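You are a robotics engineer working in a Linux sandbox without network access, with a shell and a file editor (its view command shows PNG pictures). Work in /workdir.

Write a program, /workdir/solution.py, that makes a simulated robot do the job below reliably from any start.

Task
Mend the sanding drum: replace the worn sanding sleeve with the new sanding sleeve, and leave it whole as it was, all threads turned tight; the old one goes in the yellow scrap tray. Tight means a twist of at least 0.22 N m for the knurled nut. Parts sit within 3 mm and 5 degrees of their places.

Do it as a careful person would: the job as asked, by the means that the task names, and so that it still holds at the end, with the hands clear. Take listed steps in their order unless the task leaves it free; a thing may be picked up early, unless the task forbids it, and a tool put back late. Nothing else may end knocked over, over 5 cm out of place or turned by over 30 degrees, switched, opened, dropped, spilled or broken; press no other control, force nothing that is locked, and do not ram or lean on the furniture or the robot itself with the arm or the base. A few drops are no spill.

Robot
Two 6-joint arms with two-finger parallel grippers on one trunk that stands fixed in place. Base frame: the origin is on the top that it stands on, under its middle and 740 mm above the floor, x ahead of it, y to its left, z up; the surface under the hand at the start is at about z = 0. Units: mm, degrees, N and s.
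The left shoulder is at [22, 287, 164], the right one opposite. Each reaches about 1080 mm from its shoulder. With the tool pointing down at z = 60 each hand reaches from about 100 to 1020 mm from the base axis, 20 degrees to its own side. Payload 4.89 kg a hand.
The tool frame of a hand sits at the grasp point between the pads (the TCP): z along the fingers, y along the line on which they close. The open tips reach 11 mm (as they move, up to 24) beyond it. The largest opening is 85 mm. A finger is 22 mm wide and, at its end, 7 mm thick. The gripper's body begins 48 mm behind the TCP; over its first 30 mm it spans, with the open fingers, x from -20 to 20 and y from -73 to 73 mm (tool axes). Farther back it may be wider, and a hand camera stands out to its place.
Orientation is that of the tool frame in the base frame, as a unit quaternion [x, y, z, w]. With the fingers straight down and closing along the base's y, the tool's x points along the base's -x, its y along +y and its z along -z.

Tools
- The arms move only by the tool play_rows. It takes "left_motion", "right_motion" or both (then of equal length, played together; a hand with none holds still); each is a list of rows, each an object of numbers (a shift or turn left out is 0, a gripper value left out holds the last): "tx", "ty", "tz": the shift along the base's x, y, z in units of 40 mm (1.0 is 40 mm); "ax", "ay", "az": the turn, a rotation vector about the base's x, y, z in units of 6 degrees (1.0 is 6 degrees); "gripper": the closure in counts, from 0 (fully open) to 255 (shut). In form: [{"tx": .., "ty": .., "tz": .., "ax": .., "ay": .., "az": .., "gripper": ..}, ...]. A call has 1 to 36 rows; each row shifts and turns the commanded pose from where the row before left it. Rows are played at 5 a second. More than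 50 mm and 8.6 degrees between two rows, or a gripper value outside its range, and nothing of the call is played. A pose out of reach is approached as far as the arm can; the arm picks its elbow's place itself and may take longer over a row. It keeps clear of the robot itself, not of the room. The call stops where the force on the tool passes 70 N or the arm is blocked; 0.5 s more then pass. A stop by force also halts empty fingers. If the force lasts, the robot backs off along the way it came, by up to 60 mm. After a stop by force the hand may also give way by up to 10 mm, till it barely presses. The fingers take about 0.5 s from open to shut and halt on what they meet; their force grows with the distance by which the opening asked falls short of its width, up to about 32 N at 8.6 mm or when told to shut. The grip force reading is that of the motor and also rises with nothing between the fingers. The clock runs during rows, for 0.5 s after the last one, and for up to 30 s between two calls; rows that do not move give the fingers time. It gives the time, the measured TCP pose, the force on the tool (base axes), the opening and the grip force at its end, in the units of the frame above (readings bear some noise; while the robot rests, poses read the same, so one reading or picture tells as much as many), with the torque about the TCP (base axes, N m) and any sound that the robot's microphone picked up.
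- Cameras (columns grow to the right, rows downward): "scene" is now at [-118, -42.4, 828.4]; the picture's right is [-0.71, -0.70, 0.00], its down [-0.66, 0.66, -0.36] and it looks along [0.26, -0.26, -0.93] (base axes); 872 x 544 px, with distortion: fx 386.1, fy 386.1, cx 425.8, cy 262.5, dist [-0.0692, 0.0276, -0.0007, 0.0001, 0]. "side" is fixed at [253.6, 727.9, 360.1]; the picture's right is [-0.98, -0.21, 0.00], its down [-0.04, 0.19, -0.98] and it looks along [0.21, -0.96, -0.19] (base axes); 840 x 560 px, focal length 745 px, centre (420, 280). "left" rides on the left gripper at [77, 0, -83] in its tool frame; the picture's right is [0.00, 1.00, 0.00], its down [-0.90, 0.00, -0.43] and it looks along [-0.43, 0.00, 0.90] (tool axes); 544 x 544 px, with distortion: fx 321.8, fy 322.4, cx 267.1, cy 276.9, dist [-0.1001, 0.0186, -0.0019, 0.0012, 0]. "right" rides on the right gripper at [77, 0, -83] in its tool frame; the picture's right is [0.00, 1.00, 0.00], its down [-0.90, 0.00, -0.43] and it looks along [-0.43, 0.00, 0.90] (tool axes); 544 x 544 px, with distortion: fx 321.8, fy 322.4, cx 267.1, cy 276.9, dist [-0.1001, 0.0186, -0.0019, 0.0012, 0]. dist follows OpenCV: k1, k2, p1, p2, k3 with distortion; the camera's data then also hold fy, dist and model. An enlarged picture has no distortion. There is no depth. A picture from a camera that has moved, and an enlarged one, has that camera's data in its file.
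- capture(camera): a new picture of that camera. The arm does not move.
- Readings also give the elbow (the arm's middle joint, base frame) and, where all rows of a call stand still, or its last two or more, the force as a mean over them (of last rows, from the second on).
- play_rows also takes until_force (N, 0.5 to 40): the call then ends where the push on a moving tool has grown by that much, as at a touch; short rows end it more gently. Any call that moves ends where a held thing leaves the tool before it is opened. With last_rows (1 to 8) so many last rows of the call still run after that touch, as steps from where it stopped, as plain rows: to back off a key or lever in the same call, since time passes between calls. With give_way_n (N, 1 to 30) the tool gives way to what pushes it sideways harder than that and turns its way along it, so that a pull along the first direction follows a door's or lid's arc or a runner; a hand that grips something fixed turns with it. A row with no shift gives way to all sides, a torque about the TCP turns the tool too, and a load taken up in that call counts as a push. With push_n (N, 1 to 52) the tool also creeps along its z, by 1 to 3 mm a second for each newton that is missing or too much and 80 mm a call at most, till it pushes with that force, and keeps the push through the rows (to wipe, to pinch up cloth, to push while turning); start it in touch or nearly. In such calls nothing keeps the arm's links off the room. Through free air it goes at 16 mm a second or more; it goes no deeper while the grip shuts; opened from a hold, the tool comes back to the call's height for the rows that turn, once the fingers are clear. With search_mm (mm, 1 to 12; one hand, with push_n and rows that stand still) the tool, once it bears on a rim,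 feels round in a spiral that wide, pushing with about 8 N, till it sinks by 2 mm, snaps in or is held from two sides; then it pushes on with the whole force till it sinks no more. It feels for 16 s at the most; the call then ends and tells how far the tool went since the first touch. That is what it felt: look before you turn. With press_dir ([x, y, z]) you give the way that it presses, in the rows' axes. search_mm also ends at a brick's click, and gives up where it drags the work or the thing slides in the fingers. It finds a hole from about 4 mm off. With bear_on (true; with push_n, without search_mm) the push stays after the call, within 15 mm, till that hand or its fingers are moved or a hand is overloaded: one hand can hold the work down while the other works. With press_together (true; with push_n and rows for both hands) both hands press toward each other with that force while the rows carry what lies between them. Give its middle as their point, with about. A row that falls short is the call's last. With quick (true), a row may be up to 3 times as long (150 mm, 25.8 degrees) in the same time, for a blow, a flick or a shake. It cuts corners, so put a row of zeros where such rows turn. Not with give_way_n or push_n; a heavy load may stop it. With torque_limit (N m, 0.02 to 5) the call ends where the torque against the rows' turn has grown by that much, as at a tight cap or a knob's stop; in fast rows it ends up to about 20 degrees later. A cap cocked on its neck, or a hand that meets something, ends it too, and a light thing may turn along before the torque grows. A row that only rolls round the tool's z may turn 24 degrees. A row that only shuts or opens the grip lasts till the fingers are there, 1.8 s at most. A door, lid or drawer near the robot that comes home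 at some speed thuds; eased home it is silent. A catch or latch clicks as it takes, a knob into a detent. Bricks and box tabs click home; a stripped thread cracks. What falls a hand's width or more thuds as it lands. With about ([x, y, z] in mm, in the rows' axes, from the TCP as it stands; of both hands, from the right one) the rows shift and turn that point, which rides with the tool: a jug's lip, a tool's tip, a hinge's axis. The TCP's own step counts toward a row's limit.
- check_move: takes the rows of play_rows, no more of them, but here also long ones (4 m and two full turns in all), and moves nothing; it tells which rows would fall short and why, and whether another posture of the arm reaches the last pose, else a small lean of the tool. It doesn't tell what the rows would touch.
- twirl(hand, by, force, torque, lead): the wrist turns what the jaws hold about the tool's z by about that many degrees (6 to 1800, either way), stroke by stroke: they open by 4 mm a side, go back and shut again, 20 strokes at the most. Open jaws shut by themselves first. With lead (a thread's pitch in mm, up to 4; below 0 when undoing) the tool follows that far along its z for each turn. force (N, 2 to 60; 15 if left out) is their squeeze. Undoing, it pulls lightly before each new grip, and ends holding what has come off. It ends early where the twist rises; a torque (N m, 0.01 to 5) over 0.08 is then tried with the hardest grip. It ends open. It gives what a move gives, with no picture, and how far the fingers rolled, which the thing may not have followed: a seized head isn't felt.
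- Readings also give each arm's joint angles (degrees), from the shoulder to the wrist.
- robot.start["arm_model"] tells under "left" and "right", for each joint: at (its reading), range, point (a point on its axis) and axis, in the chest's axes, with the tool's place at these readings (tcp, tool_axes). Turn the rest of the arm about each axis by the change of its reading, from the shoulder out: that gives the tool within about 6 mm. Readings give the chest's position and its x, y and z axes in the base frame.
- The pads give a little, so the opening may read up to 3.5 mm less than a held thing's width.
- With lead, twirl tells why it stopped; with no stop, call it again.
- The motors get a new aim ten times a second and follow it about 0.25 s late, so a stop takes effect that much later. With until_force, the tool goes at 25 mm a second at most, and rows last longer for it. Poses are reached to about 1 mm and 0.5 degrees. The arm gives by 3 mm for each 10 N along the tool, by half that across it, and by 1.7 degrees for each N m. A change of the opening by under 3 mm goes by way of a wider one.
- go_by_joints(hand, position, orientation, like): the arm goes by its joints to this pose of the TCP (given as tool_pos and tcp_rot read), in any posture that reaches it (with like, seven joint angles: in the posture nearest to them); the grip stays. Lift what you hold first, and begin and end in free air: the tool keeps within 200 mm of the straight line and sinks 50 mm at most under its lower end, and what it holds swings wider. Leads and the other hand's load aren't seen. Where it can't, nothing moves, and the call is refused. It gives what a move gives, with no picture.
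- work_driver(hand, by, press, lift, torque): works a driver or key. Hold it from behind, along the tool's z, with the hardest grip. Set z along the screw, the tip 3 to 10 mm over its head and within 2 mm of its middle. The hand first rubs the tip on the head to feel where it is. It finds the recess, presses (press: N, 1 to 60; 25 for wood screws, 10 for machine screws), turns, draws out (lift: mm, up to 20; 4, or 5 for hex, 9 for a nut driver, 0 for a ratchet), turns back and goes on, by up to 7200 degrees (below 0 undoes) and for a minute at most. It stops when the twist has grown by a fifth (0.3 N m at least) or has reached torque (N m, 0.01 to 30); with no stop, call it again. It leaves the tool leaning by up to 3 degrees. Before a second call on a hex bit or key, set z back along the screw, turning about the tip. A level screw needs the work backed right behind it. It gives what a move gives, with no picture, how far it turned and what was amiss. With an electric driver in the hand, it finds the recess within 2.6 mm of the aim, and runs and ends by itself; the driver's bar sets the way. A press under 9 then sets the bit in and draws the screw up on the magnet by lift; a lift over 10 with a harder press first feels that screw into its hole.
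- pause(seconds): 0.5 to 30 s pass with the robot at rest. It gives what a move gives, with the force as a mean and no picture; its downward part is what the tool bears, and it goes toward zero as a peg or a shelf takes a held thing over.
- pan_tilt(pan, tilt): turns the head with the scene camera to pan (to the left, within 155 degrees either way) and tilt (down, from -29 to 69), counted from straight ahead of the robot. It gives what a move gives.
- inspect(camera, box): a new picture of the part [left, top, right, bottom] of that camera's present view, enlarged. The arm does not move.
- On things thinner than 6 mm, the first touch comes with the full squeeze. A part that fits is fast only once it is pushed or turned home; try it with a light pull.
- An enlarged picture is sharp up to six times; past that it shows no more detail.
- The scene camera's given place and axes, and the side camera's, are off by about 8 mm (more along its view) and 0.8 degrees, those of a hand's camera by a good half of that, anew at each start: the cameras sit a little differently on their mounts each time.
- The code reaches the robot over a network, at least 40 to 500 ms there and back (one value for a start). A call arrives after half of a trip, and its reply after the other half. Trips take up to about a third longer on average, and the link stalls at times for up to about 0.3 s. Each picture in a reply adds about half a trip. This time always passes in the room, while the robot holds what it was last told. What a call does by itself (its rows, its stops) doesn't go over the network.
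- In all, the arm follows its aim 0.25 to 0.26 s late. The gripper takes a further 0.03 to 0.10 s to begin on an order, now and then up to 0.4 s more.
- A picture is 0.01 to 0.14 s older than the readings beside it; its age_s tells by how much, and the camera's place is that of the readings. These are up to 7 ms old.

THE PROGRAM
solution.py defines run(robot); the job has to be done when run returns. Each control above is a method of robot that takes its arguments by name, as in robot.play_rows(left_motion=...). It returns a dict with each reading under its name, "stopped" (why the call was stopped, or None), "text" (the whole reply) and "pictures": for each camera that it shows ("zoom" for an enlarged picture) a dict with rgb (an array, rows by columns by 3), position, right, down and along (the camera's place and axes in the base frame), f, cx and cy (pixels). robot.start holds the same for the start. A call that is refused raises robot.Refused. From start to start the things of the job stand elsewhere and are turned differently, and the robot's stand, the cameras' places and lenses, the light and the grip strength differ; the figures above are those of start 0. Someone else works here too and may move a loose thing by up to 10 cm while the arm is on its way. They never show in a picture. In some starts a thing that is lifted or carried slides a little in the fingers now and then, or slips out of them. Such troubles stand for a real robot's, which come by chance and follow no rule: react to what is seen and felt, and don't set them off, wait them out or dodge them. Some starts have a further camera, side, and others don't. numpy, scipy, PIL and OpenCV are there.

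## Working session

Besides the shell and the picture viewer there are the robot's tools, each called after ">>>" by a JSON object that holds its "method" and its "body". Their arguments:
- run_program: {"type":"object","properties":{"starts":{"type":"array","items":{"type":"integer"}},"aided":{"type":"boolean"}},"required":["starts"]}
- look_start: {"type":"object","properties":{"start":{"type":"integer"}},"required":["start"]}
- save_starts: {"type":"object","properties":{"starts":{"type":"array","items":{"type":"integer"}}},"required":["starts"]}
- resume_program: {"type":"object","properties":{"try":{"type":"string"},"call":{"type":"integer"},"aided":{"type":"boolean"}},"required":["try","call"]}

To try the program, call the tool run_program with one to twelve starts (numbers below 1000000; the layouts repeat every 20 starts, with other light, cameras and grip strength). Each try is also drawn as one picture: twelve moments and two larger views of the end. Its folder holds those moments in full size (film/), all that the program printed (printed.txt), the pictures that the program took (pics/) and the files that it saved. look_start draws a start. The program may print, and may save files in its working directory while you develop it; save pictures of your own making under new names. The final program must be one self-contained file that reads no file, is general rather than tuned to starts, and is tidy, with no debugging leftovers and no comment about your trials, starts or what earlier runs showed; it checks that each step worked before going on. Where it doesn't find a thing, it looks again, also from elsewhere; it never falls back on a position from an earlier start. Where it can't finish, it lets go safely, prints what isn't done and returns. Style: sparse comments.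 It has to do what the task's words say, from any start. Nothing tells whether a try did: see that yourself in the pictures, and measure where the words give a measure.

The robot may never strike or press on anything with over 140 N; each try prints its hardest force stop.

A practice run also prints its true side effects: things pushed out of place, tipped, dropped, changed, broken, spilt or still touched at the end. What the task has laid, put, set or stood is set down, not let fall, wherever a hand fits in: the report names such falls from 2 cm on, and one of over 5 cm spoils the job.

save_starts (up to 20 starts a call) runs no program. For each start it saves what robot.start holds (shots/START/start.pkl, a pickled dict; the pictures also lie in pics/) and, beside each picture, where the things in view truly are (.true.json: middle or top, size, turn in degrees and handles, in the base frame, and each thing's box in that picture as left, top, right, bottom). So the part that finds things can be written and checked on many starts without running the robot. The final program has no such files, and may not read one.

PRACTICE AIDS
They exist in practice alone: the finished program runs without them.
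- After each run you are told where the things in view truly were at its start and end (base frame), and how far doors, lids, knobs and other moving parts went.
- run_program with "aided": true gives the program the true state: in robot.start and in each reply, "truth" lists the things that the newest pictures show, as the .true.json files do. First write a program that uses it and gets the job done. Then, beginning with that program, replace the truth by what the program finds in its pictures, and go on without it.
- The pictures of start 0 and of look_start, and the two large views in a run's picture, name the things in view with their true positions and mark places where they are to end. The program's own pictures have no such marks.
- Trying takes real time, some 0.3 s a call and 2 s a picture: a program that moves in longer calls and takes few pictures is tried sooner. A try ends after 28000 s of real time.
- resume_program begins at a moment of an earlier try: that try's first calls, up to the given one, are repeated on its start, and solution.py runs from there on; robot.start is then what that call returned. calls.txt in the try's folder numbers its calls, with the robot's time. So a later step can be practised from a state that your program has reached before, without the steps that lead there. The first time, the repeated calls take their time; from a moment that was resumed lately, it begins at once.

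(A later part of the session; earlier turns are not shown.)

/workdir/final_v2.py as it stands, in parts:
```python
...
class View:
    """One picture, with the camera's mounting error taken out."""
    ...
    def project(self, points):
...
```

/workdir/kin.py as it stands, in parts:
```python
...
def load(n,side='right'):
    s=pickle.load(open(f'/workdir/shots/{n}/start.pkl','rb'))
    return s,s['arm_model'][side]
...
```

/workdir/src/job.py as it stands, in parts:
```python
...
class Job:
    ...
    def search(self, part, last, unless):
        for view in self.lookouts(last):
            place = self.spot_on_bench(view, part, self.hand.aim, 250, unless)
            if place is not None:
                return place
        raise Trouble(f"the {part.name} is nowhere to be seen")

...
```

View /workdir/runs/042_start2033/film.png

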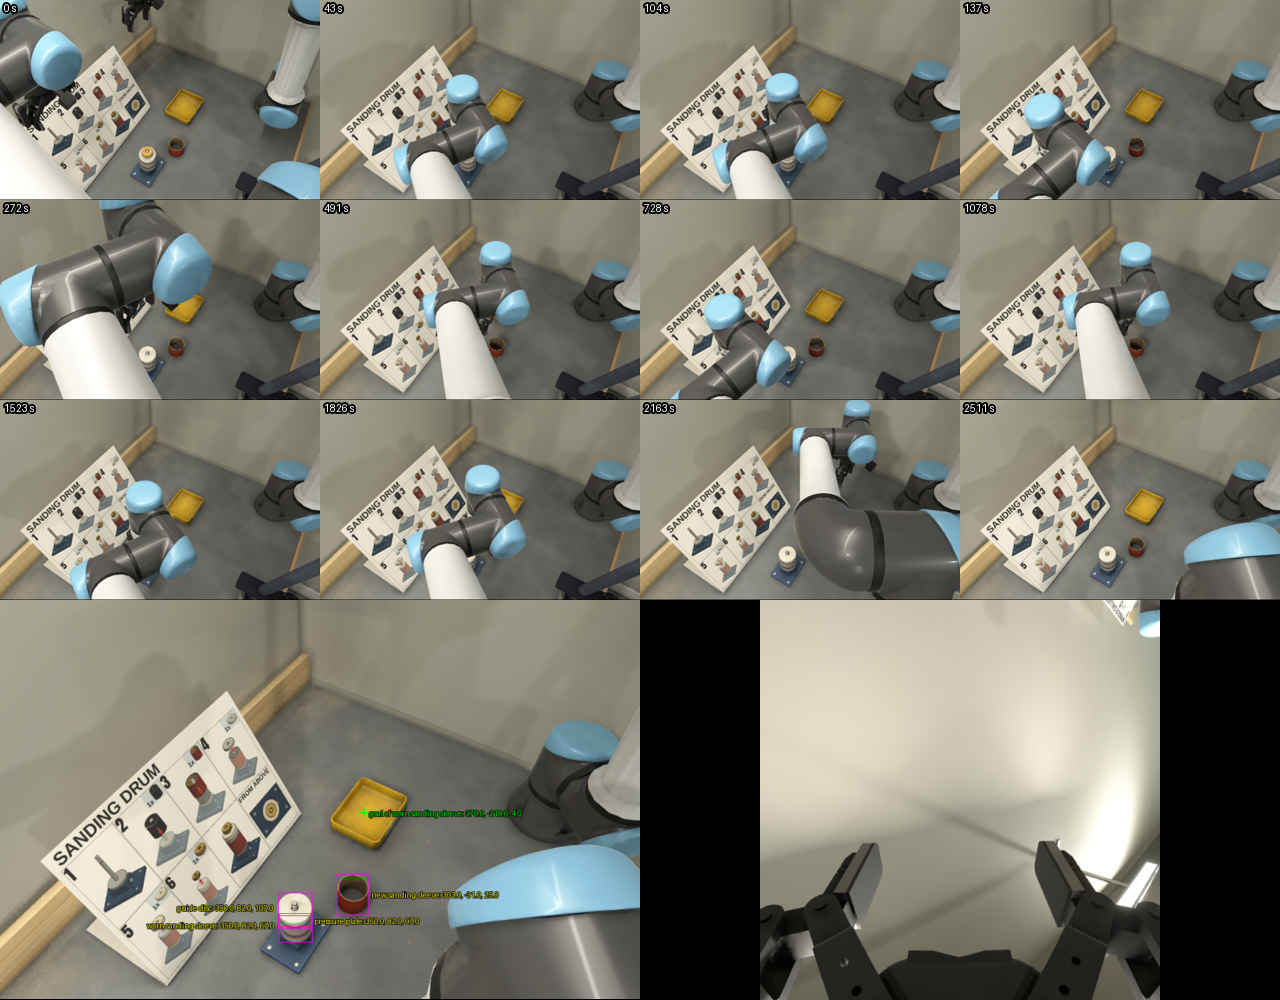

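```bash
cd /workdir && sed -n 25,75p runs/042_start2033/calls.txt | tr '\n' ';'; echo; ls runs/042_start2033/pics | grep png | tr '\n' ' '; cat mont.py
```

```text
25 45.1 s play_rows;26 46.1 s play_rows;27 46.5 s capture;28 48.1 s play_rows;29 52.8 s play_rows;30 56.6 s play_rows;31 57.4 s play_rows;32 63.2 s play_rows;33 67.0 s play_rows;34 67.9 s play_rows;35 73.3 s play_rows;36 77.1 s play_rows;37 77.9 s play_rows;38 83.6 s play_rows;39 87.4 s play_rows;40 88.2 s play_rows;41 93.9 s play_rows;42 97.7 s play_rows;43 98.5 s play_rows;44 104.2 s play_rows;45 108.0 s play_rows;46 108.8 s play_rows;47 114.6 s play_rows;48 118.4 s play_rows;49 119.8 s play_rows;50 121.2 s play_rows;51 121.5 s check_move;52 125.6 s play_rows;53 126.6 s play_rows;54 127.6 s play_rows;55 128.9 s play_rows;56 131.5 s play_rows;57 131.6 s capture;58 134.4 s play_rows;59 134.5 s capture;60 137.2 s play_rows;61 137.3 s capture;62 140.9 s play_rows;63 141.0 s capture;64 151.0 s play_rows;65 151.1 s capture;66 152.7 s play_rows;67 152.8 s capture;68 185.4 s play_rows;69 185.5 s capture;70 188.2 s play_rows;71 188.3 s capture;72 192.0 s play_rows;73 192.0 s capture;74 202.0 s play_rows;75 202.1 s capture;
000_left.png 000_right.png 000_scene.png 000_side.png 006_left.png 009_left.png 011_left.png 013_left.png 016_left.png 018_left.png 021_left.png 023_left.png 026_left.png 033_left.png 072_left.png 074_left.png 077_left.png 079_left.png 082_left.png 084_left.png 087_left.png 089_left.png 091_left.png 094_left.png 096_left.png 099_left.png 101_left.png 103_left.png 106_left.png 108_left.png 110_left.png 113_left.png 115_left.png 118_left.png 120_left.png 122_left.png 124_left.png 127_left.png 129_left.png 131_left.png 133_left.png 136_left.png 138_left.png 140_left.png 142_left.png 144_left.png 147_left.png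 149_left.png 151_left.png 153_left.png 155_left.png 158_left.png 160_left.png 162_left.png 165_left.png 167_left.png 169_left.png 171_left.png 173_left.png 176_left.png 178_left.png 181_left.png 183_left.png 186_left.png 188_left.png 190_left.png 192_left.png 194_left.png 196_left.png 198_left.png 201_left.png 203_left.png 206_left.png 208_left.png 210_left.png 212_left.png 214_left.png 219_left.png 221_left.png 224_left.png 226_left.png 228_left.png 230_left.png 233_left.png 235_left.png 237_left.png 239_left.png 241_left.png 244_left.png 246_left.png 248_left.png 250_left.png 252_left.png 254_left.png 256_left.png 258_left.png 261_left.png 263_left.png 265_left.png 267_left.png 269_left.png 271_left.png 273_left.png 275_left.png 278_left.png 280_left.png 282_left.png 284_left.png 286_left.png 289_left.png 291_left.png 293_left.png 295_left.png 297_left.png 299_left.png 301_left.png 303_left.png 306_left.png 308_left.png 310_left.png 312_left.png 314_left.png 316_left.png 319_left.png 321_left.png 323_left.png 325_left.png 327_left.png 329_left.png 331_left.png 334_left.png 336_left.png 338_left.png 340_left.png 342_left.png 344_left.png 346_left.png 348_left.png 351_left.png 353_left.png 355_left.png 357_left.png 359_left.png 361_left.png 363_left.png 365_left.png 371_left.png 373_left.png 375_left.png 377_left.png 379_left.png 381_left.png 383_left.png 385_left.png 387_left.png 389_left.png 391_left.png 394_left.png 396_left.png 398_left.png 400_left.png 402_left.png 404_left.png 406_left.png 408_left.png 410_left.png 412_left.png 414_left.png 417_left.png 419_left.png 421_left.png 423_left.png 425_left.png 427_left.png 429_left.png 431_left.png 433_left.png 435_left.png 438_left.png 440_left.png 442_left.png 444_left.png 446_left.png 448_left.png 450_left.png 452_left.png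 454_left.png 456_left.png 459_left.png 461_left.png 463_left.png 465_left.png 467_left.png 469_left.png 471_left.png 473_left.png 476_left.png 478_left.png 480_left.png 482_left.png 484_left.png 486_left.png 488_left.png 490_left.png 492_left.png 494_left.png 496_left.png 498_left.png 500_left.png 506_left.png 508_left.png 510_left.png 512_left.png 514_left.png 516_left.png 518_left.png 520_left.png 522_left.png 524_left.png 526_left.png 529_left.png 531_left.png 533_left.png 535_left.png 537_left.png 539_left.png 541_left.png 543_left.png 545_left.png 547_left.png 549_left.png 551_left.png 553_left.png 555_left.png 557_left.png 559_left.png 562_left.png 564_left.png 566_left.png 568_left.png 570_left.png 572_left.png 574_left.png 576_left.png 578_left.png 580_left.png 582_left.png 584_left.png 586_left.png 588_left.png 591_left.png 593_left.png 595_left.png 597_left.png 599_left.png 601_left.png 603_left.png 605_left.png 607_left.png 609_left.png 611_left.png 614_left.png 616_left.png 618_left.png 620_left.png 622_left.png 624_left.png 626_left.png 628_left.png 630_left.png 632_left.png 634_left.png 636_left.png 638_left.png 640_left.png import sys
from PIL import Image, ImageDraw
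def mont(files,out,cols=3,size=None):
    ims=[Image.open(f).convert('RGB') for f in files]
    if size: ims=[i.resize((size,int(size*i.height/i.width)),Image.LANCZOS) for i in ims]
    w=max(i.width for i in ims);h=max(i.height for i in ims)
    rows=(len(ims)+cols-1)//cols
    W=Image.new('RGB',(w*min(cols,len(ims)),h*rows))
    for k,(i,f) in enumerate(zip(ims,files)):
        ImageDraw.Draw(i).text((3,3),'/'.join(f.split('/')[-3:]).replace('pics/',''),fill='red')
        W.paste(i,((k%cols)*w,(k//cols)*h))
    W.save(out)
if __name__=='__main__':
    mont(sys.argv[4:],sys.argv[1],int(sys.argv[2]),int(sys.argv[3]) or None)
```

```bash
cd /workdir && python3 - <<'EOF'
import json,glob,numpy as np,cv2,sys
sys.path.insert(0,'.')
import final_v2 as S
from PIL import Image
P=np.array([683,552,9.])
best=[]
for f in sorted(glob.glob('runs/042_start2033/pics/*_left.json')):
    d=json.load(open(f)); 
    d=d.get('camera',d)
    pic=dict(d); pic['rgb']=np.zeros((544,544,3))
    try: v=S.View(pic)
    except Exception as e: print(d.keys()); break
    uv=v.project(P); dep=(P-v.origin)@v.axes[:,2]
    if dep>0 and 5<uv[0]<539 and 5<uv[1]<539: best.append((f[-13:-5],np.round(uv),np.round(v.origin),round(dep)))
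for b in best[:14]: print(b)
EOF
python3 mont.py v/a.png 3 420 runs/042_start2033/pics/0{72,74,77}_left.png; ls runs/042_start2033/film
```

```text
('000_left', array([477., 296.]), array([442., 214., 444.]), 497)
('009_left', array([539., 404.]), array([266.,  82., 374.]), 510)
('074_left', array([532., 446.]), array([322., 210., 255.]), 378)
('077_left', array([ 59., 476.]), array([400., 134., 254.]), 402)
('082_left', array([474., 366.]), array([323., 200., 414.]), 520)
('084_left', array([517., 365.]), array([323., 121., 413.]), 519)
('089_left', array([ 46., 530.]), array([319., -28., 255.]), 472)
('096_left', array([523., 375.]), array([233.,  20., 483.]), 621)
('101_left', array([ 80., 535.]), array([377., -31., 255.]), 473)
('113_left', array([477., 369.]), array([253., 130., 482.]), 614)
('115_left', array([513., 367.]), array([253.,  50., 482.]), 613)
('120_left', array([ 47., 530.]), array([319., -29., 254.]), 473)
('127_left', array([ 30., 507.]), array([321.,  44., 255.]), 441)
('155_left', array([ 43., 527.]), array([322., -18., 255.]), 466)
00_0s.png
01_43s.png
02_104s.png
03_137s.png
04_272s.png
05_491s.png
06_728s.png
07_1078s.png
08_1523s.png
09_1826s.png
10_2163s.png
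11_2511s.png
```

```bash
cd /workdir && python3 - <<'EOF'
import json,glob,numpy as np,cv2,sys
sys.path.insert(0,'.')
import final_v2 as S
from PIL import Image, ImageDraw
P=np.array([683,552,9.])
best=[]
for f in sorted(glob.glob('runs/042_start2033/pics/*_left.json')):
    d=json.load(open(f)); d=d.get('camera',d)
    pic=dict(d); pic['rgb']=np.zeros((544,544,3))
    v=S.View(pic)
    uv=v.project(P); dep=(P-v.origin)@v.axes[:,2]
    if dep>0 and 5<uv[0]<539 and 5<uv[1]<539: best.append((np.linalg.norm(v.origin-P),f,uv))
best.sort(key=lambda b:b[0])
pick=[b for b in best if '074' in b[1] or '082' in b[1]]+best[:1]+[b for b in best if b[0]>best[0][0]+10][:1]
for k,(d,f,uv) in enumerate(pick):
    im=Image.open(f[:-4]+'png').convert('RGB'); ImageDraw.Draw(im).ellipse([uv[0]-25,uv[1]-25,uv[0]+25,uv[1]+25],outline='red'); im.save(f'v/m{k}.png'); print(f,d)
EOF
python3 mont.py v/a.png 2 544 v/m[0-3].png
```

```text
runs/042_start2033/pics/074_left.json 554.5283491400597
runs/042_start2033/pics/082_left.json 645.9432637623834
runs/042_start2033/pics/636_left.json 440.2370952112055
runs/042_start2033/pics/210_left.json 455.53112956196526
```

View /workdir/v/a.png

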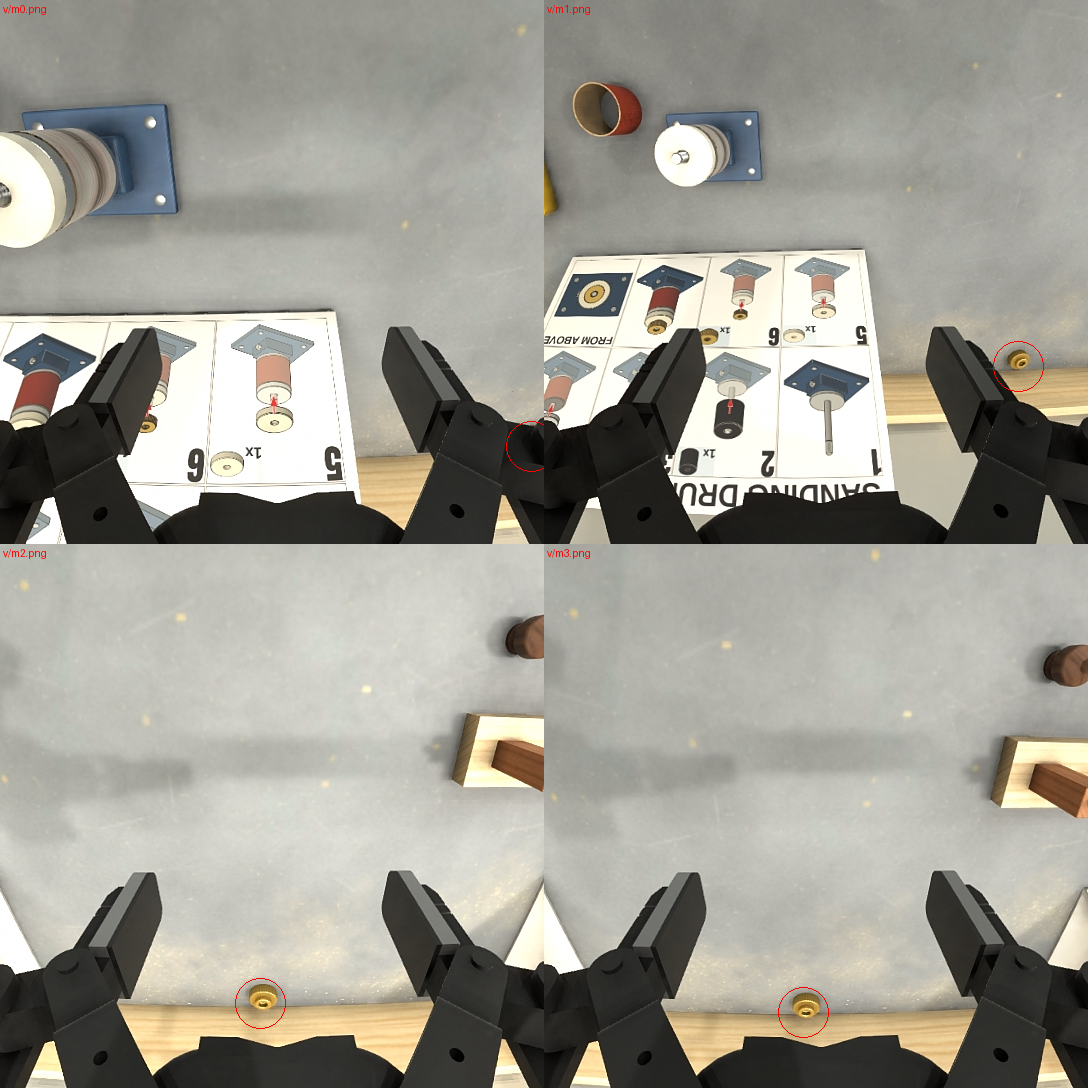

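```bash
cd /workdir && python3 - <<'EOF'
import glob,re
for f in sorted(glob.glob('runs/0[1234]*/log.txt')):
    L=open(f).read().split('\n')
    for i,l in enumerate(L):
        if l.startswith('TROUBLE') and ('slipped out' in l or 'forced slip' in l):
            prev=[x for x in L[:i] if ' p=' in x][-1]
            p=re.search(r'p=(\S+ \S+ \S+)',prev).group(1)
            step=[x for x in L[:i] if x.startswith('STEP')][-1]
            key=[k for k in ('knurled','guide','pressure','worn','new') if k in step or (k=='knurled' and 'nut' in step)][0]
            seen=[re.search(key+r'=(\S+)',x).group(1) for x in L[i:i+150] if x.startswith('PIC') and key+'=' in x][:3]
            print(f[5:-8],'NAT' if 'slipped' in l else 'forced',key,p,'->',seen[-1:] )
EOF
cat exp_slips.py; sed -n 1,14p runs/042_start2096/printed.txt
```

```text
016_start28 NAT knurled 271.1 150.4 171.7 -> ['[335,173,13]/29/30']
016_start29 NAT pressure 350.2 32.9 165.6 -> ['[350,33,149]/-92/0']
016_start29 NAT knurled 252.7 59.7 172.2 -> ['[219,42,9]/-123/0']
TN = {NUT.name: "knurled nut", DISC.name: "guide disc", PLATE.name: "pressure plate", WORN.name: "worn sanding sleeve", NEW.name: "new sanding sleeve"}
def true_of(part):
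    t = next((t for t in _STATE["truth"] or [] if t["name"] == TN[part.name]), None)
    return t and (t["centre"], t["tilt"])
_play, _rescue = Hand.play, Job.rescue
_X = dict(rng=None, n=0, step=None)
def play(self, rows, **options):
    job = _STATE.get("job")
    if _X["rng"] is None:
        _X["rng"] = np.random.default_rng(int(abs(self.robot.start["left_tool_pos"][0]) * 1000 + abs(self.robot.start["left_tool_pos"][1]) * 10))
    rng = _X["rng"]
    moving = [i for i, r in enumerate(rows) if abs(r["tx"]) + abs(r["ty"]) + abs(r["tz"]) > 0.2]
    if job and job.held and not options and len(moving) > 2 and _X["step"] != _STATE["step"] and _X["n"] < 4 and rng.random() < (0.75 if job.held in SLEEVES else 0.4):
        _X["n"] += 1; _X["step"] = _STATE["step"]
        k = int(rng.choice(moving))
        _play(self, rows[:k] + [dict(rows[k], gripper=row(width=2 * job.held.radius + 8)["gripper"])] + rows[k + 1:k + 2])
        self.sync()
        note("DROP", job.held.name, self.pos, "axis", job.axis)
        raise Trouble("forced slip")
    return _play(self, rows, **options)
def rescue(self, part):
    _rescue(self, part)
    note("RESCUED", part.name, self.places[part], true_of(part))
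Hand.play, Job.rescue = play, rescue
The new sleeve is on the drum, the nut is tight and the worn sleeve is in the tray.Traceback (most recent call last):
  File "<stdin>", line 8, in <module>
IndexError: list index out of range
```

View /workdir/runs/042_start2096/film.png

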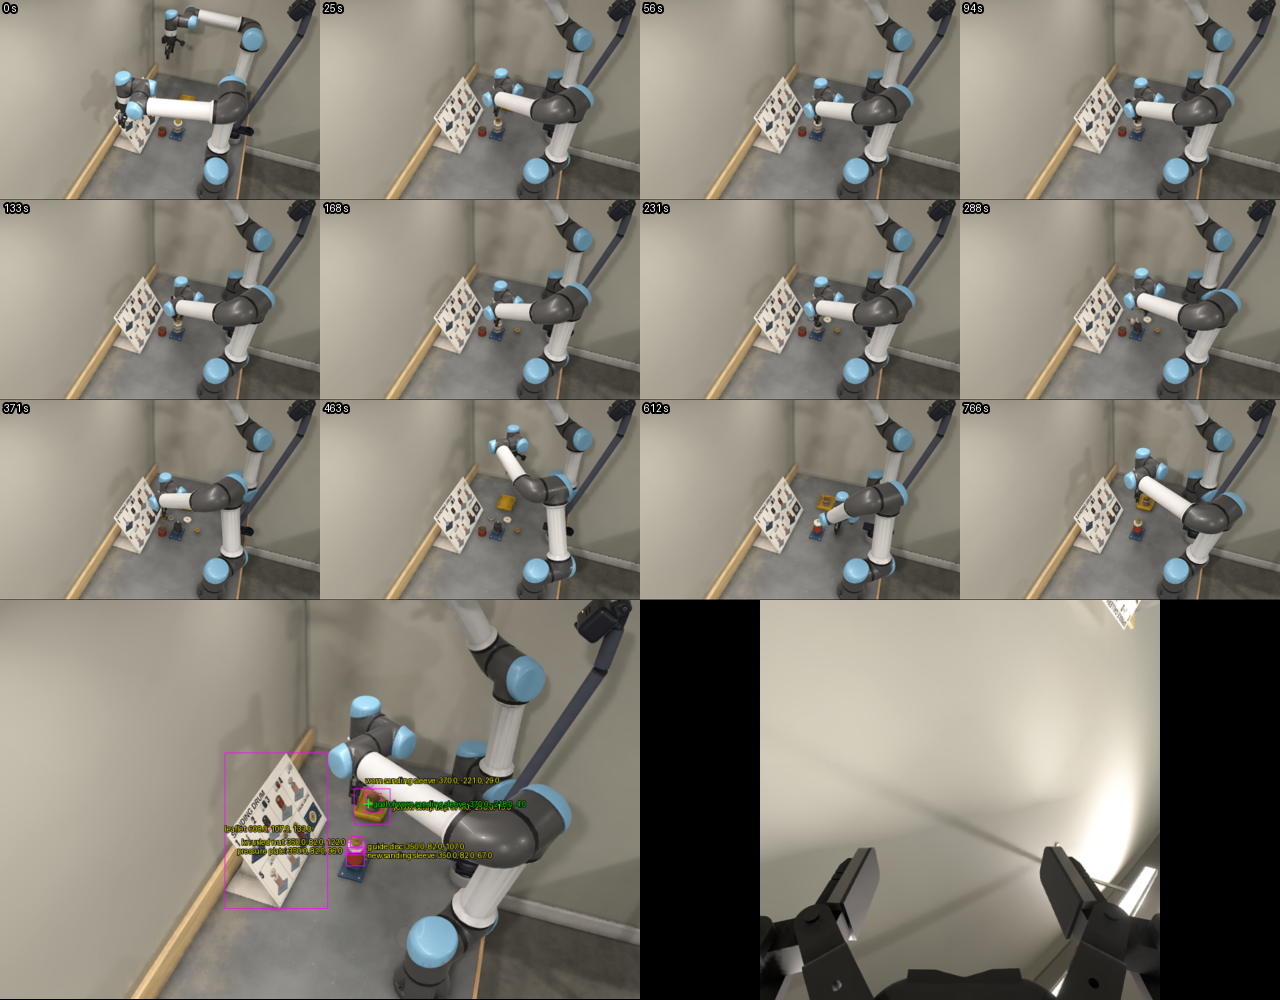

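```bash
cd /workdir && python3 - <<'EOF'
import glob,re
for f in sorted(glob.glob('runs/0[1234]*/log.txt')):
    L=open(f).read().split('\n')
    for i,l in enumerate(L):
        if l.startswith('TROUBLE') and ('slipped out' in l or 'forced slip' in l):
            try:
                prev=[x for x in L[:i] if ' p=' in x][-1]
                p=re.search(r'p=(\S+ \S+ \S+)',prev).group(1)
                step=[x for x in L[:i] if x.startswith('STEP')][-1]
                key=[k for k in ('knurled','guide','pressure','worn','new') if k in step or (k=='knurled' and 'nut' in step)][0]
            except IndexError: continue
            seen=[re.search(key+r'=(\S+)',x).group(1) for x in L[i:i+150] if x.startswith('PIC') and key+'=' in x][:3]
            print(f[5:-8],'NAT' if 'slipped' in l else 'forced',key,p,'->',seen[-1:] )
EOF
awk '{print $1,$2,$4}' runs/042_start2096/calls.txt | sed -n 100,200p | sed 's/play_rows/p/; s/capture/C/; s/check_move/k/' | awk '{printf "%s:%d%s ",$1,$2,$3}'
```

```text
016_start28 NAT knurled 271.1 150.4 171.7 -> ['[335,173,13]/29/30']
016_start29 NAT pressure 350.2 32.9 165.6 -> ['[350,33,149]/-92/0']
016_start29 NAT knurled 252.7 59.7 172.2 -> ['[219,42,9]/-123/0']
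023_start60 forced worn 255.1 -52.3 230.7 -> ['[317,-61,27]/164/90']
023_start61 forced knurled 219.5 120.0 87.7 -> ['[209,14,9]/-73/0']
023_start61 forced guide 309.8 155.2 171.9 -> ['[313,159,10]/137/170']
023_start61 forced pressure 228.6 115.5 170.7 -> ['[256,107,5]/-91/0']
023_start61 forced worn 373.3 -219.8 330.7 -> ['[372,-206,29]/-90/0']
023_start63 forced knurled 250.4 -22.0 170.2 -> ['[280,-7,9]/-78/0']
023_start63 forced guide 330.8 69.4 172.1 -> ['[134,287,6]/170/180']
023_start64 forced knurled 369.9 -106.1 172.6 -> ['[368,-199,9]/-58/180']
023_start64 forced guide 280.7 109.8 127.1 -> ['[286,121,6]/-104/0']
023_start64 forced worn 359.5 -118.8 247.9 -> ['[364,-152,27]/-178/90']
023_start64 NAT pressure 396.8 192.3 146.0 -> ['[398,192,5]/-100/0']
023_start67 forced pressure 161.2 110.3 101.7 -> ['[162,109,5]/-106/0']
023_start67 forced worn 320.7 -46.5 279.7 -> ['[314,-7,25]/-90/0']
023_start67 forced new 299.4 81.8 191.2 -> ['[204,87,27]/141/90']
023_start69 forced knurled 262.2 58.1 172.7 -> ['[296,-10,17]/-18/90']
023_start69 forced guide 384.1 -42.0 170.5 -> ['[359,-92,6]/128/180']
023_start69 forced worn 253.2 -157.8 329.5 -> ['[247,-138,29]/-90/0']
023_start69 forced new 360.9 71.2 191.6 -> ['[374,155,27]/-8/90']
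023_start70 forced knurled 215.7 4.6 173.3 -> ['[171,22,9]/-11/180']
023_start70 forced worn 319.6 -221.4 286.7 -> ['[319,-223,29]/-89/0']
023_start70 forced new 301.2 80.5 190.1 -> ['[54,-89,27]/25/90']
023_start71 NAT knurled 269.0 -50.9 45.2 -> ['[270,-49,9]/-75/0']
023_start71 forced new 185.1 49.6 118.7 -> ['[184,50,25]/-126/0']
024_start84 NAT guide 349.9 -17.4 161.0 -> ['[350,-18,107]/-90/0']
024_start84 NAT guide 280.0 109.8 149.0 -> ['[299,75,6]/-86/0']
028_start77 NAT knurled 350.1 81.8 172.0 -> ['[350,82,131]/58/0']
028_start98 NAT knurled 250.3 209.7 166.3 -> ['[249,209,9]/-18/0']
100:236p 101:237p 102:237C 103:239p 104:243p 105:243C 106:247p 107:250p 108:251p 109:252p 110:254p 111:257p 112:258C 113:265p 114:265C 115:268p 116:269C 117:273p 118:273C 119:280p 120:280C 121:283p 122:283C 123:287p 124:288C 125:293p 126:293C 127:296p 128:297C 129:301p 130:301C 131:308p 132:308C 133:310p 134:310C 135:326p 136:326C 137:329p 138:330C 139:334p 140:334C 141:340p 142:340C 143:343p 144:343C 145:347p 146:348C 147:354k 148:359p 149:363p 150:365p 151:365k 152:371p 153:375p 154:376p 155:377p 156:379p 157:380p 158:383p 159:383C 160:386p 161:387C 162:391p 163:391C 164:396k 165:399p 166:403p 167:405p 168:406k 169:406k 170:414p 171:416p 172:420p 173:422p 174:423p 175:425p 176:430p 177:430C 178:433p 179:433C 180:438p 181:438C 182:441k 183:441k 184:444p 185:445C 186:446p 187:451p 188:452p 189:452C 190:454p 191:455p 192:463p 193:463C 194:464k 195:467p 196:471p 197:472p 198:474p 199:475k 200:476p 
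```

>>> {"method": "run_program", "body": {"starts": [3004,3025,3046,3067,3088,3109,3130,3151,3172,3193,3214,3235]}}

```text
start 3004: the program ran to its end; ended at 502 s after 253 calls; force stops 0; side effects: none; picture: runs/043_start3004/film.png
truly, at the start (base frame, mm): new sanding sleeve middle [241.0, -184.0, 25.0], turned 172.0 degrees; pressure plate middle [350.0, -18.0, 97.0], turned -90.0 degrees; guide disc middle [350.0, -18.0, 107.0], turned -90.0 degrees; knurled nut middle [350.0, -18.0, 122.0], turned -90.0 degrees; worn sanding sleeve middle [350.0, -18.0, 67.0], turned -90.0 degrees; drum scrap top [370.0, -318.0, 4.0], turned -90.0 degrees; leaflet middle [578.0, 50.0, 133.0], turned -88.0 degrees; yellow scrap tray middle [370.0, -318.0, 15.0], turned -90.0 degrees
truly, at the end (base frame, mm): new sanding sleeve middle [349.0, -18.0, 67.0], turned 171.0 degrees; pressure plate middle [350.0, -18.0, 96.0], turned -90.0 degrees; guide disc middle [350.0, -18.0, 107.0], turned -90.0 degrees; knurled nut middle [350.0, -18.0, 122.0], turned -92.0 degrees; worn sanding sleeve middle [370.0, -321.0, 29.0], turned -91.0 degrees; drum scrap top [370.0, -318.0, 4.0], turned -90.0 degrees; leaflet middle [578.0, 50.0, 133.0], turned -88.0 degrees; yellow scrap tray middle [370.0, -318.0, 15.0], turned -90.0 degrees
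The new sleeve is on the drum, the nut is tight and the worn sleeve is in the tray.

start 3025: the program ran to its end; ended at 536 s after 234 calls; force stops 0; side effects: none; picture: runs/043_start3025/film.png
truly, at the start (base frame, mm): new sanding sleeve middle [357.0, -66.0, 25.0], turned 127.0 degrees; pressure plate middle [300.0, 82.0, 97.0], turned -90.0 degrees; guide disc middle [300.0, 82.0, 107.0], turned -90.0 degrees; knurled nut middle [300.0, 82.0, 122.0], turned -90.0 degrees; worn sanding sleeve middle [300.0, 82.0, 67.0], turned -90.0 degrees; drum scrap top [320.0, -218.0, 4.0], turned -90.0 degrees; leaflet middle [561.0, 157.0, 133.0], turned -89.0 degrees; yellow scrap tray middle [320.0, -218.0, 15.0], turned -90.0 degrees
truly, at the end (base frame, mm): new sanding sleeve middle [300.0, 82.0, 67.0], turned 126.0 degrees; pressure plate middle [300.0, 82.0, 96.0], turned -90.0 degrees; guide disc middle [300.0, 82.0, 107.0], turned -82.0 degrees; knurled nut middle [300.0, 82.0, 122.0], turned -101.0 degrees; worn sanding sleeve middle [321.0, -218.0, 29.0], turned -96.0 degrees; drum scrap top [320.0, -218.0, 4.0], turned -90.0 degrees; leaflet middle [561.0, 157.0, 133.0], turned -89.0 degrees; yellow scrap tray middle [320.0, -218.0, 15.0], turned -90.0 degrees
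The new sleeve is on the drum, the nut is tight and the worn sleeve is in the tray.

start 3046: the program ran to its end; ended at 478 s after 245 calls; force stops 0; side effects: none; picture: runs/043_start3046/film.png
truly, at the start (base frame, mm): new sanding sleeve middle [306.0, -83.0, 25.0], turned -76.0 degrees; pressure plate middle [300.0, 82.0, 97.0], turned -90.0 degrees; guide disc middle [300.0, 82.0, 107.0], turned -90.0 degrees; knurled nut middle [300.0, 82.0, 122.0], turned -90.0 degrees; worn sanding sleeve middle [300.0, 82.0, 67.0], turned -90.0 degrees; drum scrap top [320.0, -218.0, 4.0], turned -90.0 degrees; leaflet middle [492.0, 117.0, 133.0], turned -90.0 degrees; yellow scrap tray middle [320.0, -218.0, 15.0], turned -90.0 degrees
truly, at the end (base frame, mm): new sanding sleeve middle [300.0, 82.0, 67.0], turned -78.0 degrees; pressure plate middle [300.0, 82.0, 96.0], turned -90.0 degrees; guide disc middle [300.0, 82.0, 107.0], turned -90.0 degrees; knurled nut middle [300.0, 82.0, 122.0], turned -105.0 degrees; worn sanding sleeve middle [321.0, -220.0, 29.0], turned -90.0 degrees; drum scrap top [320.0, -218.0, 4.0], turned -90.0 degrees; leaflet middle [492.0, 117.0, 133.0], turned -90.0 degrees; yellow scrap tray middle [320.0, -218.0, 15.0], turned -90.0 degrees
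The new sleeve is on the drum, the nut is tight and the worn sleeve is in the tray.

start 3067: the program ran to its end; ended at 472 s after 248 calls; force stops 0; side effects: none; picture: runs/043_start3067/film.png
truly, at the start (base frame, mm): new sanding sleeve middle [191.0, -25.0, 25.0], turned -59.0 degrees; pressure plate middle [300.0, 82.0, 97.0], turned -90.0 degrees; guide disc middle [300.0, 82.0, 107.0], turned -90.0 degrees; knurled nut middle [300.0, 82.0, 122.0], turned -90.0 degrees; worn sanding sleeve middle [300.0, 82.0, 67.0], turned -90.0 degrees; drum scrap top [332.0, -117.0, 4.0], turned 111.0 degrees; leaflet middle [551.0, 97.0, 133.0], turned -89.0 degrees; yellow scrap tray middle [332.0, -117.0, 15.0], turned 111.0 degrees
truly, at the end (base frame, mm): new sanding sleeve middle [300.0, 82.0, 67.0], turned -88.0 degrees; pressure plate middle [300.0, 82.0, 96.0], turned -84.0 degrees; guide disc middle [300.0, 82.0, 107.0], turned -95.0 degrees; knurled nut middle [300.0, 82.0, 122.0], turned -105.0 degrees; worn sanding sleeve middle [332.0, -116.0, 29.0], turned -90.0 degrees; drum scrap top [332.0, -117.0, 4.0], turned 111.0 degrees; leaflet middle [551.0, 97.0, 133.0], turned -89.0 degrees; yellow scrap tray middle [332.0, -117.0, 15.0], turned 111.0 degrees
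The new sleeve is on the drum, the nut is tight and the worn sleeve is in the tray.

start 3088: the program ran to its end; ended at 474 s after 243 calls; force stops 0; side effects: none; picture: runs/043_start3088/film.png
truly, at the start (base frame, mm): new sanding sleeve middle [188.0, -118.0, 25.0], turned 101.0 degrees; pressure plate middle [200.0, 32.0, 97.0], turned -90.0 degrees; guide disc middle [200.0, 32.0, 107.0], turned -90.0 degrees; knurled nut middle [200.0, 32.0, 122.0], turned -90.0 degrees; worn sanding sleeve middle [200.0, 32.0, 67.0], turned -90.0 degrees; drum scrap top [220.0, -268.0, 4.0], turned -90.0 degrees; leaflet middle [437.0, 140.0, 133.0], turned -96.0 degrees; yellow scrap tray middle [220.0, -268.0, 15.0], turned -90.0 degrees
truly, at the end (base frame, mm): new sanding sleeve middle [200.0, 32.0, 67.0], turned 99.0 degrees; pressure plate middle [200.0, 32.0, 96.0], turned -90.0 degrees; guide disc middle [200.0, 32.0, 107.0], turned -90.0 degrees; knurled nut middle [200.0, 32.0, 122.0], turned -74.0 degrees; worn sanding sleeve middle [222.0, -269.0, 29.0], turned -89.0 degrees; drum scrap top [220.0, -268.0, 4.0], turned -90.0 degrees; leaflet middle [437.0, 140.0, 133.0], turned -96.0 degrees; yellow scrap tray middle [220.0, -268.0, 15.0], turned -90.0 degrees
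The new sleeve is on the drum, the nut is tight and the worn sleeve is in the tray.

start 3109: the program ran to its end; ended at 482 s after 243 calls; force stops 0; side effects: none; picture: runs/043_start3109/film.png
truly, at the start (base frame, mm): new sanding sleeve middle [378.0, 153.0, 25.0], turned 62.0 degrees; pressure plate middle [350.0, 32.0, 97.0], turned -90.0 degrees; guide disc middle [350.0, 32.0, 107.0], turned -90.0 degrees; knurled nut middle [350.0, 32.0, 122.0], turned -90.0 degrees; worn sanding sleeve middle [350.0, 32.0, 67.0], turned -90.0 degrees; drum scrap top [259.0, -161.0, 4.0], turned -108.0 degrees; leaflet middle [592.0, 33.0, 133.0], turned -85.0 degrees
truly, at the end (base frame, mm): new sanding sleeve middle [349.0, 32.0, 67.0], turned 30.0 degrees; pressure plate middle [350.0, 32.0, 96.0], turned -90.0 degrees; guide disc middle [350.0, 32.0, 107.0], turned -91.0 degrees; knurled nut middle [350.0, 32.0, 122.0], turned -136.0 degrees; worn sanding sleeve middle [261.0, -162.0, 29.0], turned -107.0 degrees; drum scrap top [259.0, -161.0, 4.0], turned -108.0 degrees; leaflet middle [592.0, 33.0, 133.0], turned -85.0 degrees; yellow scrap tray middle [259.0, -161.0, 15.0], turned -108.0 degrees
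The new sleeve is on the drum, the nut is tight and the worn sleeve is in the tray.

start 3130: the program ran to its end; ended at 564 s after 273 calls; force stops 0; side effects: none; picture: runs/043_start3130/film.png
truly, at the start (base frame, mm): new sanding sleeve middle [290.0, -48.0, 25.0], turned 66.0 degrees; pressure plate middle [300.0, 82.0, 97.0], turned -90.0 degrees; guide disc middle [300.0, 82.0, 107.0], turned -90.0 degrees; knurled nut middle [300.0, 82.0, 122.0], turned -90.0 degrees; worn sanding sleeve middle [300.0, 82.0, 67.0], turned -90.0 degrees; drum scrap top [320.0, -218.0, 4.0], turned -90.0 degrees; leaflet middle [503.0, 177.0, 133.0], turned -89.0 degrees
truly, at the end (base frame, mm): new sanding sleeve middle [300.0, 82.0, 67.0], turned 63.0 degrees; pressure plate middle [300.0, 82.0, 96.0], turned -90.0 degrees; guide disc middle [300.0, 82.0, 107.0], turned -90.0 degrees; knurled nut middle [300.0, 82.0, 122.0], turned -116.0 degrees; worn sanding sleeve middle [321.0, -220.0, 29.0], turned -90.0 degrees; drum scrap top [320.0, -218.0, 4.0], turned -90.0 degrees; leaflet middle [503.0, 177.0, 133.0], turned -89.0 degrees; yellow scrap tray middle [320.0, -218.0, 15.0], turned -90.0 degrees
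The new sleeve is on the drum, the nut is tight and the worn sleeve is in the tray.

start 3151: the program ran to its end; ended at 488 s after 253 calls; force stops 0; side effects: none; picture: runs/043_start3151/film.png
truly, at the start (base frame, mm): new sanding sleeve middle [185.0, 50.0, 25.0], turned -125.0 degrees; pressure plate middle [300.0, 82.0, 97.0], turned -90.0 degrees; guide disc middle [300.0, 82.0, 107.0], turned -90.0 degrees; knurled nut middle [300.0, 82.0, 122.0], turned -90.0 degrees; worn sanding sleeve middle [300.0, 82.0, 67.0], turned -90.0 degrees; drum scrap top [320.0, -218.0, 4.0], turned -90.0 degrees; leaflet middle [541.0, 114.0, 133.0], turned -96.0 degrees; yellow scrap tray middle [320.0, -218.0, 15.0], turned -90.0 degrees
truly, at the end (base frame, mm): new sanding sleeve middle [300.0, 82.0, 67.0], turned -99.0 degrees; pressure plate middle [300.0, 82.0, 96.0], turned -105.0 degrees; guide disc middle [300.0, 82.0, 107.0], turned -90.0 degrees; knurled nut middle [300.0, 82.0, 122.0], turned -103.0 degrees; worn sanding sleeve middle [322.0, -218.0, 29.0], turned -92.0 degrees; drum scrap top [320.0, -218.0, 4.0], turned -90.0 degrees; leaflet middle [541.0, 114.0, 133.0], turned -96.0 degrees; yellow scrap tray middle [320.0, -218.0, 15.0], turned -90.0 degrees
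The new sleeve is on the drum, the nut is tight and the worn sleeve is in the tray.

start 3172: the program ran to its end; ended at 481 s after 238 calls; force stops 0; side effects: none; picture: runs/043_start3172/film.png
truly, at the start (base frame, mm): new sanding sleeve middle [355.0, -51.0, 25.0], turned -6.0 degrees; pressure plate middle [300.0, 82.0, 97.0], turned -90.0 degrees; guide disc middle [300.0, 82.0, 107.0], turned -90.0 degrees; knurled nut middle [300.0, 82.0, 122.0], turned -90.0 degrees; worn sanding sleeve middle [300.0, 82.0, 67.0], turned -90.0 degrees; leaflet middle [512.0, 42.0, 133.0], turned -92.0 degrees; yellow scrap tray middle [320.0, -218.0, 15.0], turned -90.0 degrees
truly, at the end (base frame, mm): rubber drum middle [300.0, 82.0, 67.0], turned -90.0 degrees; new sanding sleeve middle [300.0, 82.0, 67.0], turned -9.0 degrees; pressure plate middle [300.0, 82.0, 96.0], turned -60.0 degrees; guide disc middle [300.0, 82.0, 107.0], turned -90.0 degrees; knurled nut middle [300.0, 82.0, 122.0], turned -104.0 degrees; worn sanding sleeve middle [321.0, -219.0, 29.0], turned -90.0 degrees; leaflet middle [512.0, 42.0, 133.0], turned -92.0 degrees; yellow scrap tray middle [320.0, -218.0, 15.0], turned -90.0 degrees
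The new sleeve is on the drum, the nut is tight and the worn sleeve is in the tray.

start 3193: the program ran to its end; ended at 519 s after 234 calls; force stops 0; side effects: none; picture: runs/043_start3193/film.png
truly, at the start (base frame, mm): new sanding sleeve middle [303.0, -31.0, 25.0], turned -86.0 degrees; pressure plate middle [350.0, 82.0, 97.0], turned -90.0 degrees; guide disc middle [350.0, 82.0, 107.0], turned -90.0 degrees; knurled nut middle [350.0, 82.0, 122.0], turned -90.0 degrees; worn sanding sleeve middle [350.0, 82.0, 67.0], turned -90.0 degrees; drum scrap top [370.0, -218.0, 4.0], turned -90.0 degrees; leaflet middle [583.0, 63.0, 133.0], turned -89.0 degrees; yellow scrap tray middle [370.0, -218.0, 15.0], turned -90.0 degrees
truly, at the end (base frame, mm): new sanding sleeve middle [350.0, 82.0, 67.0], turned -101.0 degrees; pressure plate middle [350.0, 82.0, 96.0], turned -90.0 degrees; guide disc middle [350.0, 82.0, 107.0], turned -90.0 degrees; knurled nut middle [350.0, 82.0, 122.0], turned -99.0 degrees; worn sanding sleeve middle [370.0, -220.0, 29.0], turned -90.0 degrees; leaflet middle [583.0, 63.0, 133.0], turned -89.0 degrees; yellow scrap tray middle [370.0, -218.0, 15.0], turned -90.0 degrees
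The new sleeve is on the drum, the nut is tight and the worn sleeve is in the tray.

start 3214: the program ran to its end; ended at 619 s after 281 calls; force stops 0; side effects: none; picture: runs/043_start3214/film.png
truly, at the start (base frame, mm): new sanding sleeve middle [170.0, -26.0, 25.0], turned 124.0 degrees; pressure plate middle [250.0, 82.0, 97.0], turned -90.0 degrees; guide disc middle [250.0, 82.0, 107.0], turned -90.0 degrees; knurled nut middle [250.0, 82.0, 122.0], turned -90.0 degrees; worn sanding sleeve middle [250.0, 82.0, 67.0], turned -90.0 degrees; drum scrap top [270.0, -218.0, 4.0], turned -90.0 degrees; leaflet middle [492.0, 87.0, 133.0], turned -96.0 degrees; yellow scrap tray middle [270.0, -218.0, 15.0], turned -90.0 degrees
truly, at the end (base frame, mm): new sanding sleeve middle [250.0, 82.0, 67.0], turned 80.0 degrees; pressure plate middle [250.0, 82.0, 96.0], turned -90.0 degrees; guide disc middle [250.0, 82.0, 107.0], turned -77.0 degrees; knurled nut middle [250.0, 82.0, 122.0], turned -103.0 degrees; worn sanding sleeve middle [272.0, -220.0, 29.0], turned -90.0 degrees; drum scrap top [270.0, -218.0, 4.0], turned -90.0 degrees; leaflet middle [493.0, 86.0, 133.0], turned -96.0 degrees; yellow scrap tray middle [270.0, -218.0, 15.0], turned -90.0 degrees
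The new sleeve is on the drum, the nut is tight and the worn sleeve is in the tray.

start 3235: the program ran to its end; ended at 485 s after 233 calls; force stops 0; side effects: none; picture: runs/043_start3235/film.png
truly, at the start (base frame, mm): new sanding sleeve middle [232.0, -151.0, 25.0], turned -51.0 degrees; pressure plate middle [350.0, 82.0, 97.0], turned -90.0 degrees; guide disc middle [350.0, 82.0, 107.0], turned -90.0 degrees; knurled nut middle [350.0, 82.0, 122.0], turned -90.0 degrees; worn sanding sleeve middle [350.0, 82.0, 67.0], turned -90.0 degrees; drum scrap top [370.0, -218.0, 4.0], turned -90.0 degrees; leaflet middle [548.0, 145.0, 133.0], turned -93.0 degrees; yellow scrap tray middle [370.0, -218.0, 15.0], turned -90.0 degrees
truly, at the end (base frame, mm): new sanding sleeve middle [350.0, 82.0, 67.0], turned -50.0 degrees; pressure plate middle [350.0, 82.0, 96.0], turned -90.0 degrees; guide disc middle [350.0, 82.0, 107.0], turned -90.0 degrees; knurled nut middle [350.0, 82.0, 122.0], turned -103.0 degrees; worn sanding sleeve middle [372.0, -220.0, 29.0], turned -90.0 degrees; drum scrap top [370.0, -218.0, 4.0], turned -90.0 degrees; leaflet middle [548.0, 145.0, 133.0], turned -93.0 degrees; yellow scrap tray middle [370.0, -218.0, 15.0], turned -90.0 degrees
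The new sleeve is on the drum, the nut is tight and the worn sleeve is in the tray.
```

View /workdir/runs/043_start3214/film.png

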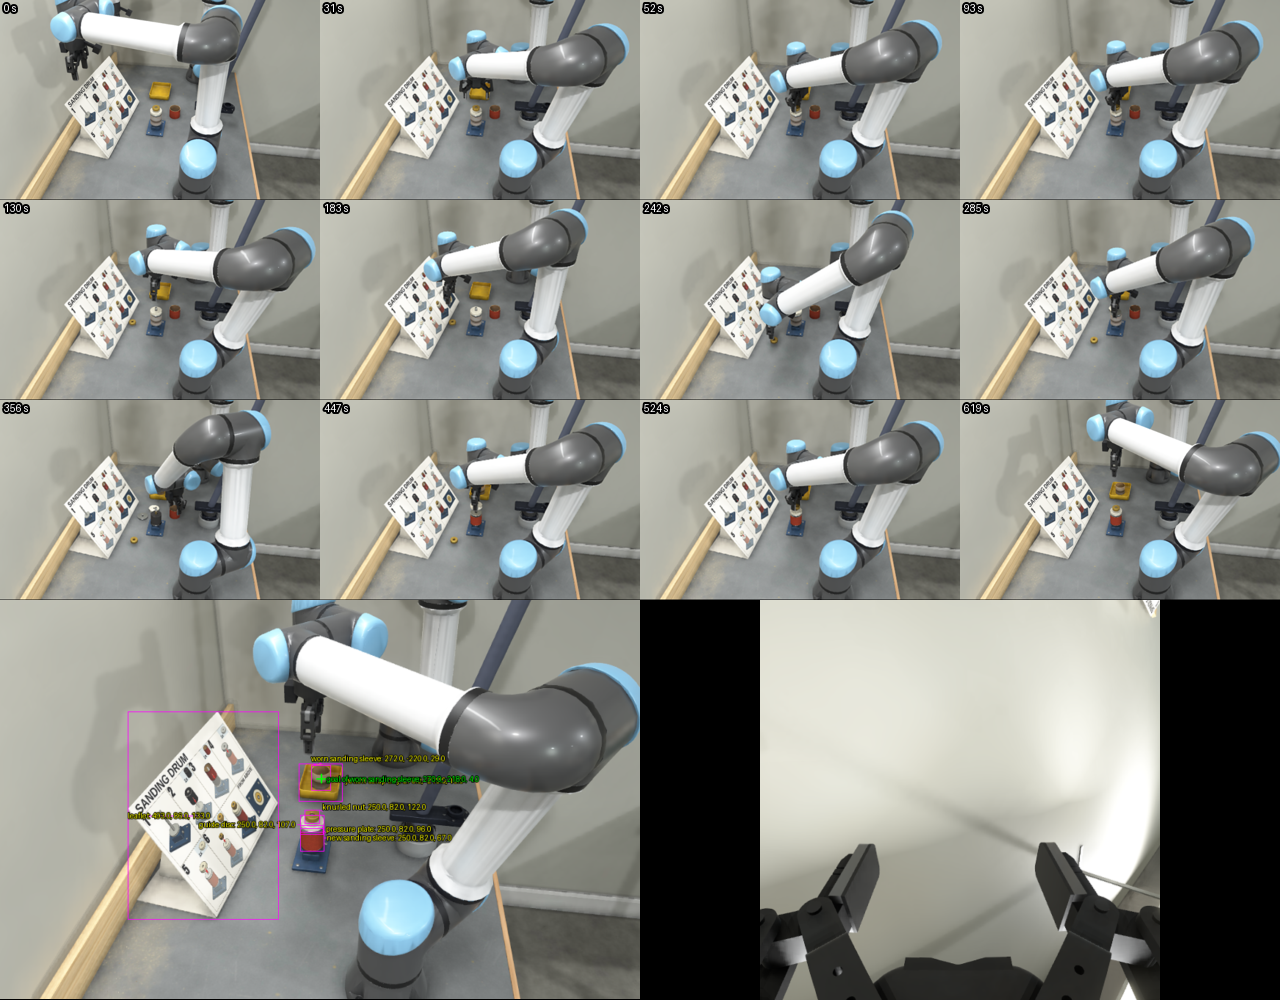

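```bash
cd /workdir && python3 - <<'EOF'
import json,glob,numpy as np
out=[]
for f in sorted(glob.glob('runs/043_start3214/pics/*_left.json')):
    d=json.load(open(f)); d=d.get('camera',d)
    out.append(f"{f[-13:-10]}:{np.round(d['position']).astype(int).tolist()}".replace(' ',''))
print(' '.join(out))
EOF
python3 - <<'EOF'
from PIL import Image
im=Image.open('/workdir/runs/043_start3172/film.png'); print(im.size)
im.crop((0,600,1280,1000)).save('/workdir/v/b.png')
EOF
```

```text
000:[446,202,445] 006:[232,-59,482] 009:[175,74,375] 011:[184,122,268] 013:[183,30,266] 016:[288,141,268] 018:[172,75,269] 021:[263,-1,268] 023:[262,0,228] 026:[173,83,274] 033:[173,82,222] 072:[173,83,293] 074:[203,-49,253] 076:[280,-127,254] 079:[306,23,255] 082:[203,-50,411] 084:[204,30,413] 087:[292,70,253] 089:[368,-6,254] 091:[394,143,255] 105:[256,188,255] 108:[333,111,254] 110:[359,261,254] 115:[255,189,161] 118:[256,189,161] 120:[171,79,256] 125:[173,82,207] 137:[203,-58,154] 139:[173,85,245] 145:[173,82,196] 157:[253,9,154] 159:[171,82,234] 164:[172,82,173] 168:[173,82,231] 171:[190,-216,412] 180:[193,-221,195] 182:[191,-221,414] 185:[120,-82,193] 191:[115,-80,130] 197:[174,84,276] 206:[173,82,229] 209:[252,10,147] 213:[253,9,105] 217:[173,80,249] 228:[174,82,241] 231:[207,-60,152] 235:[205,-58,105] 238:[172,82,251] 250:[173,82,256] 253:[258,191,163] 257:[258,189,110] 260:[173,82,251] 271:[173,83,282] 276:[173,82,232] 300:[173,82,274] 302:[173,82,274] 319:[172,82,274]
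(1280, 1000)
```

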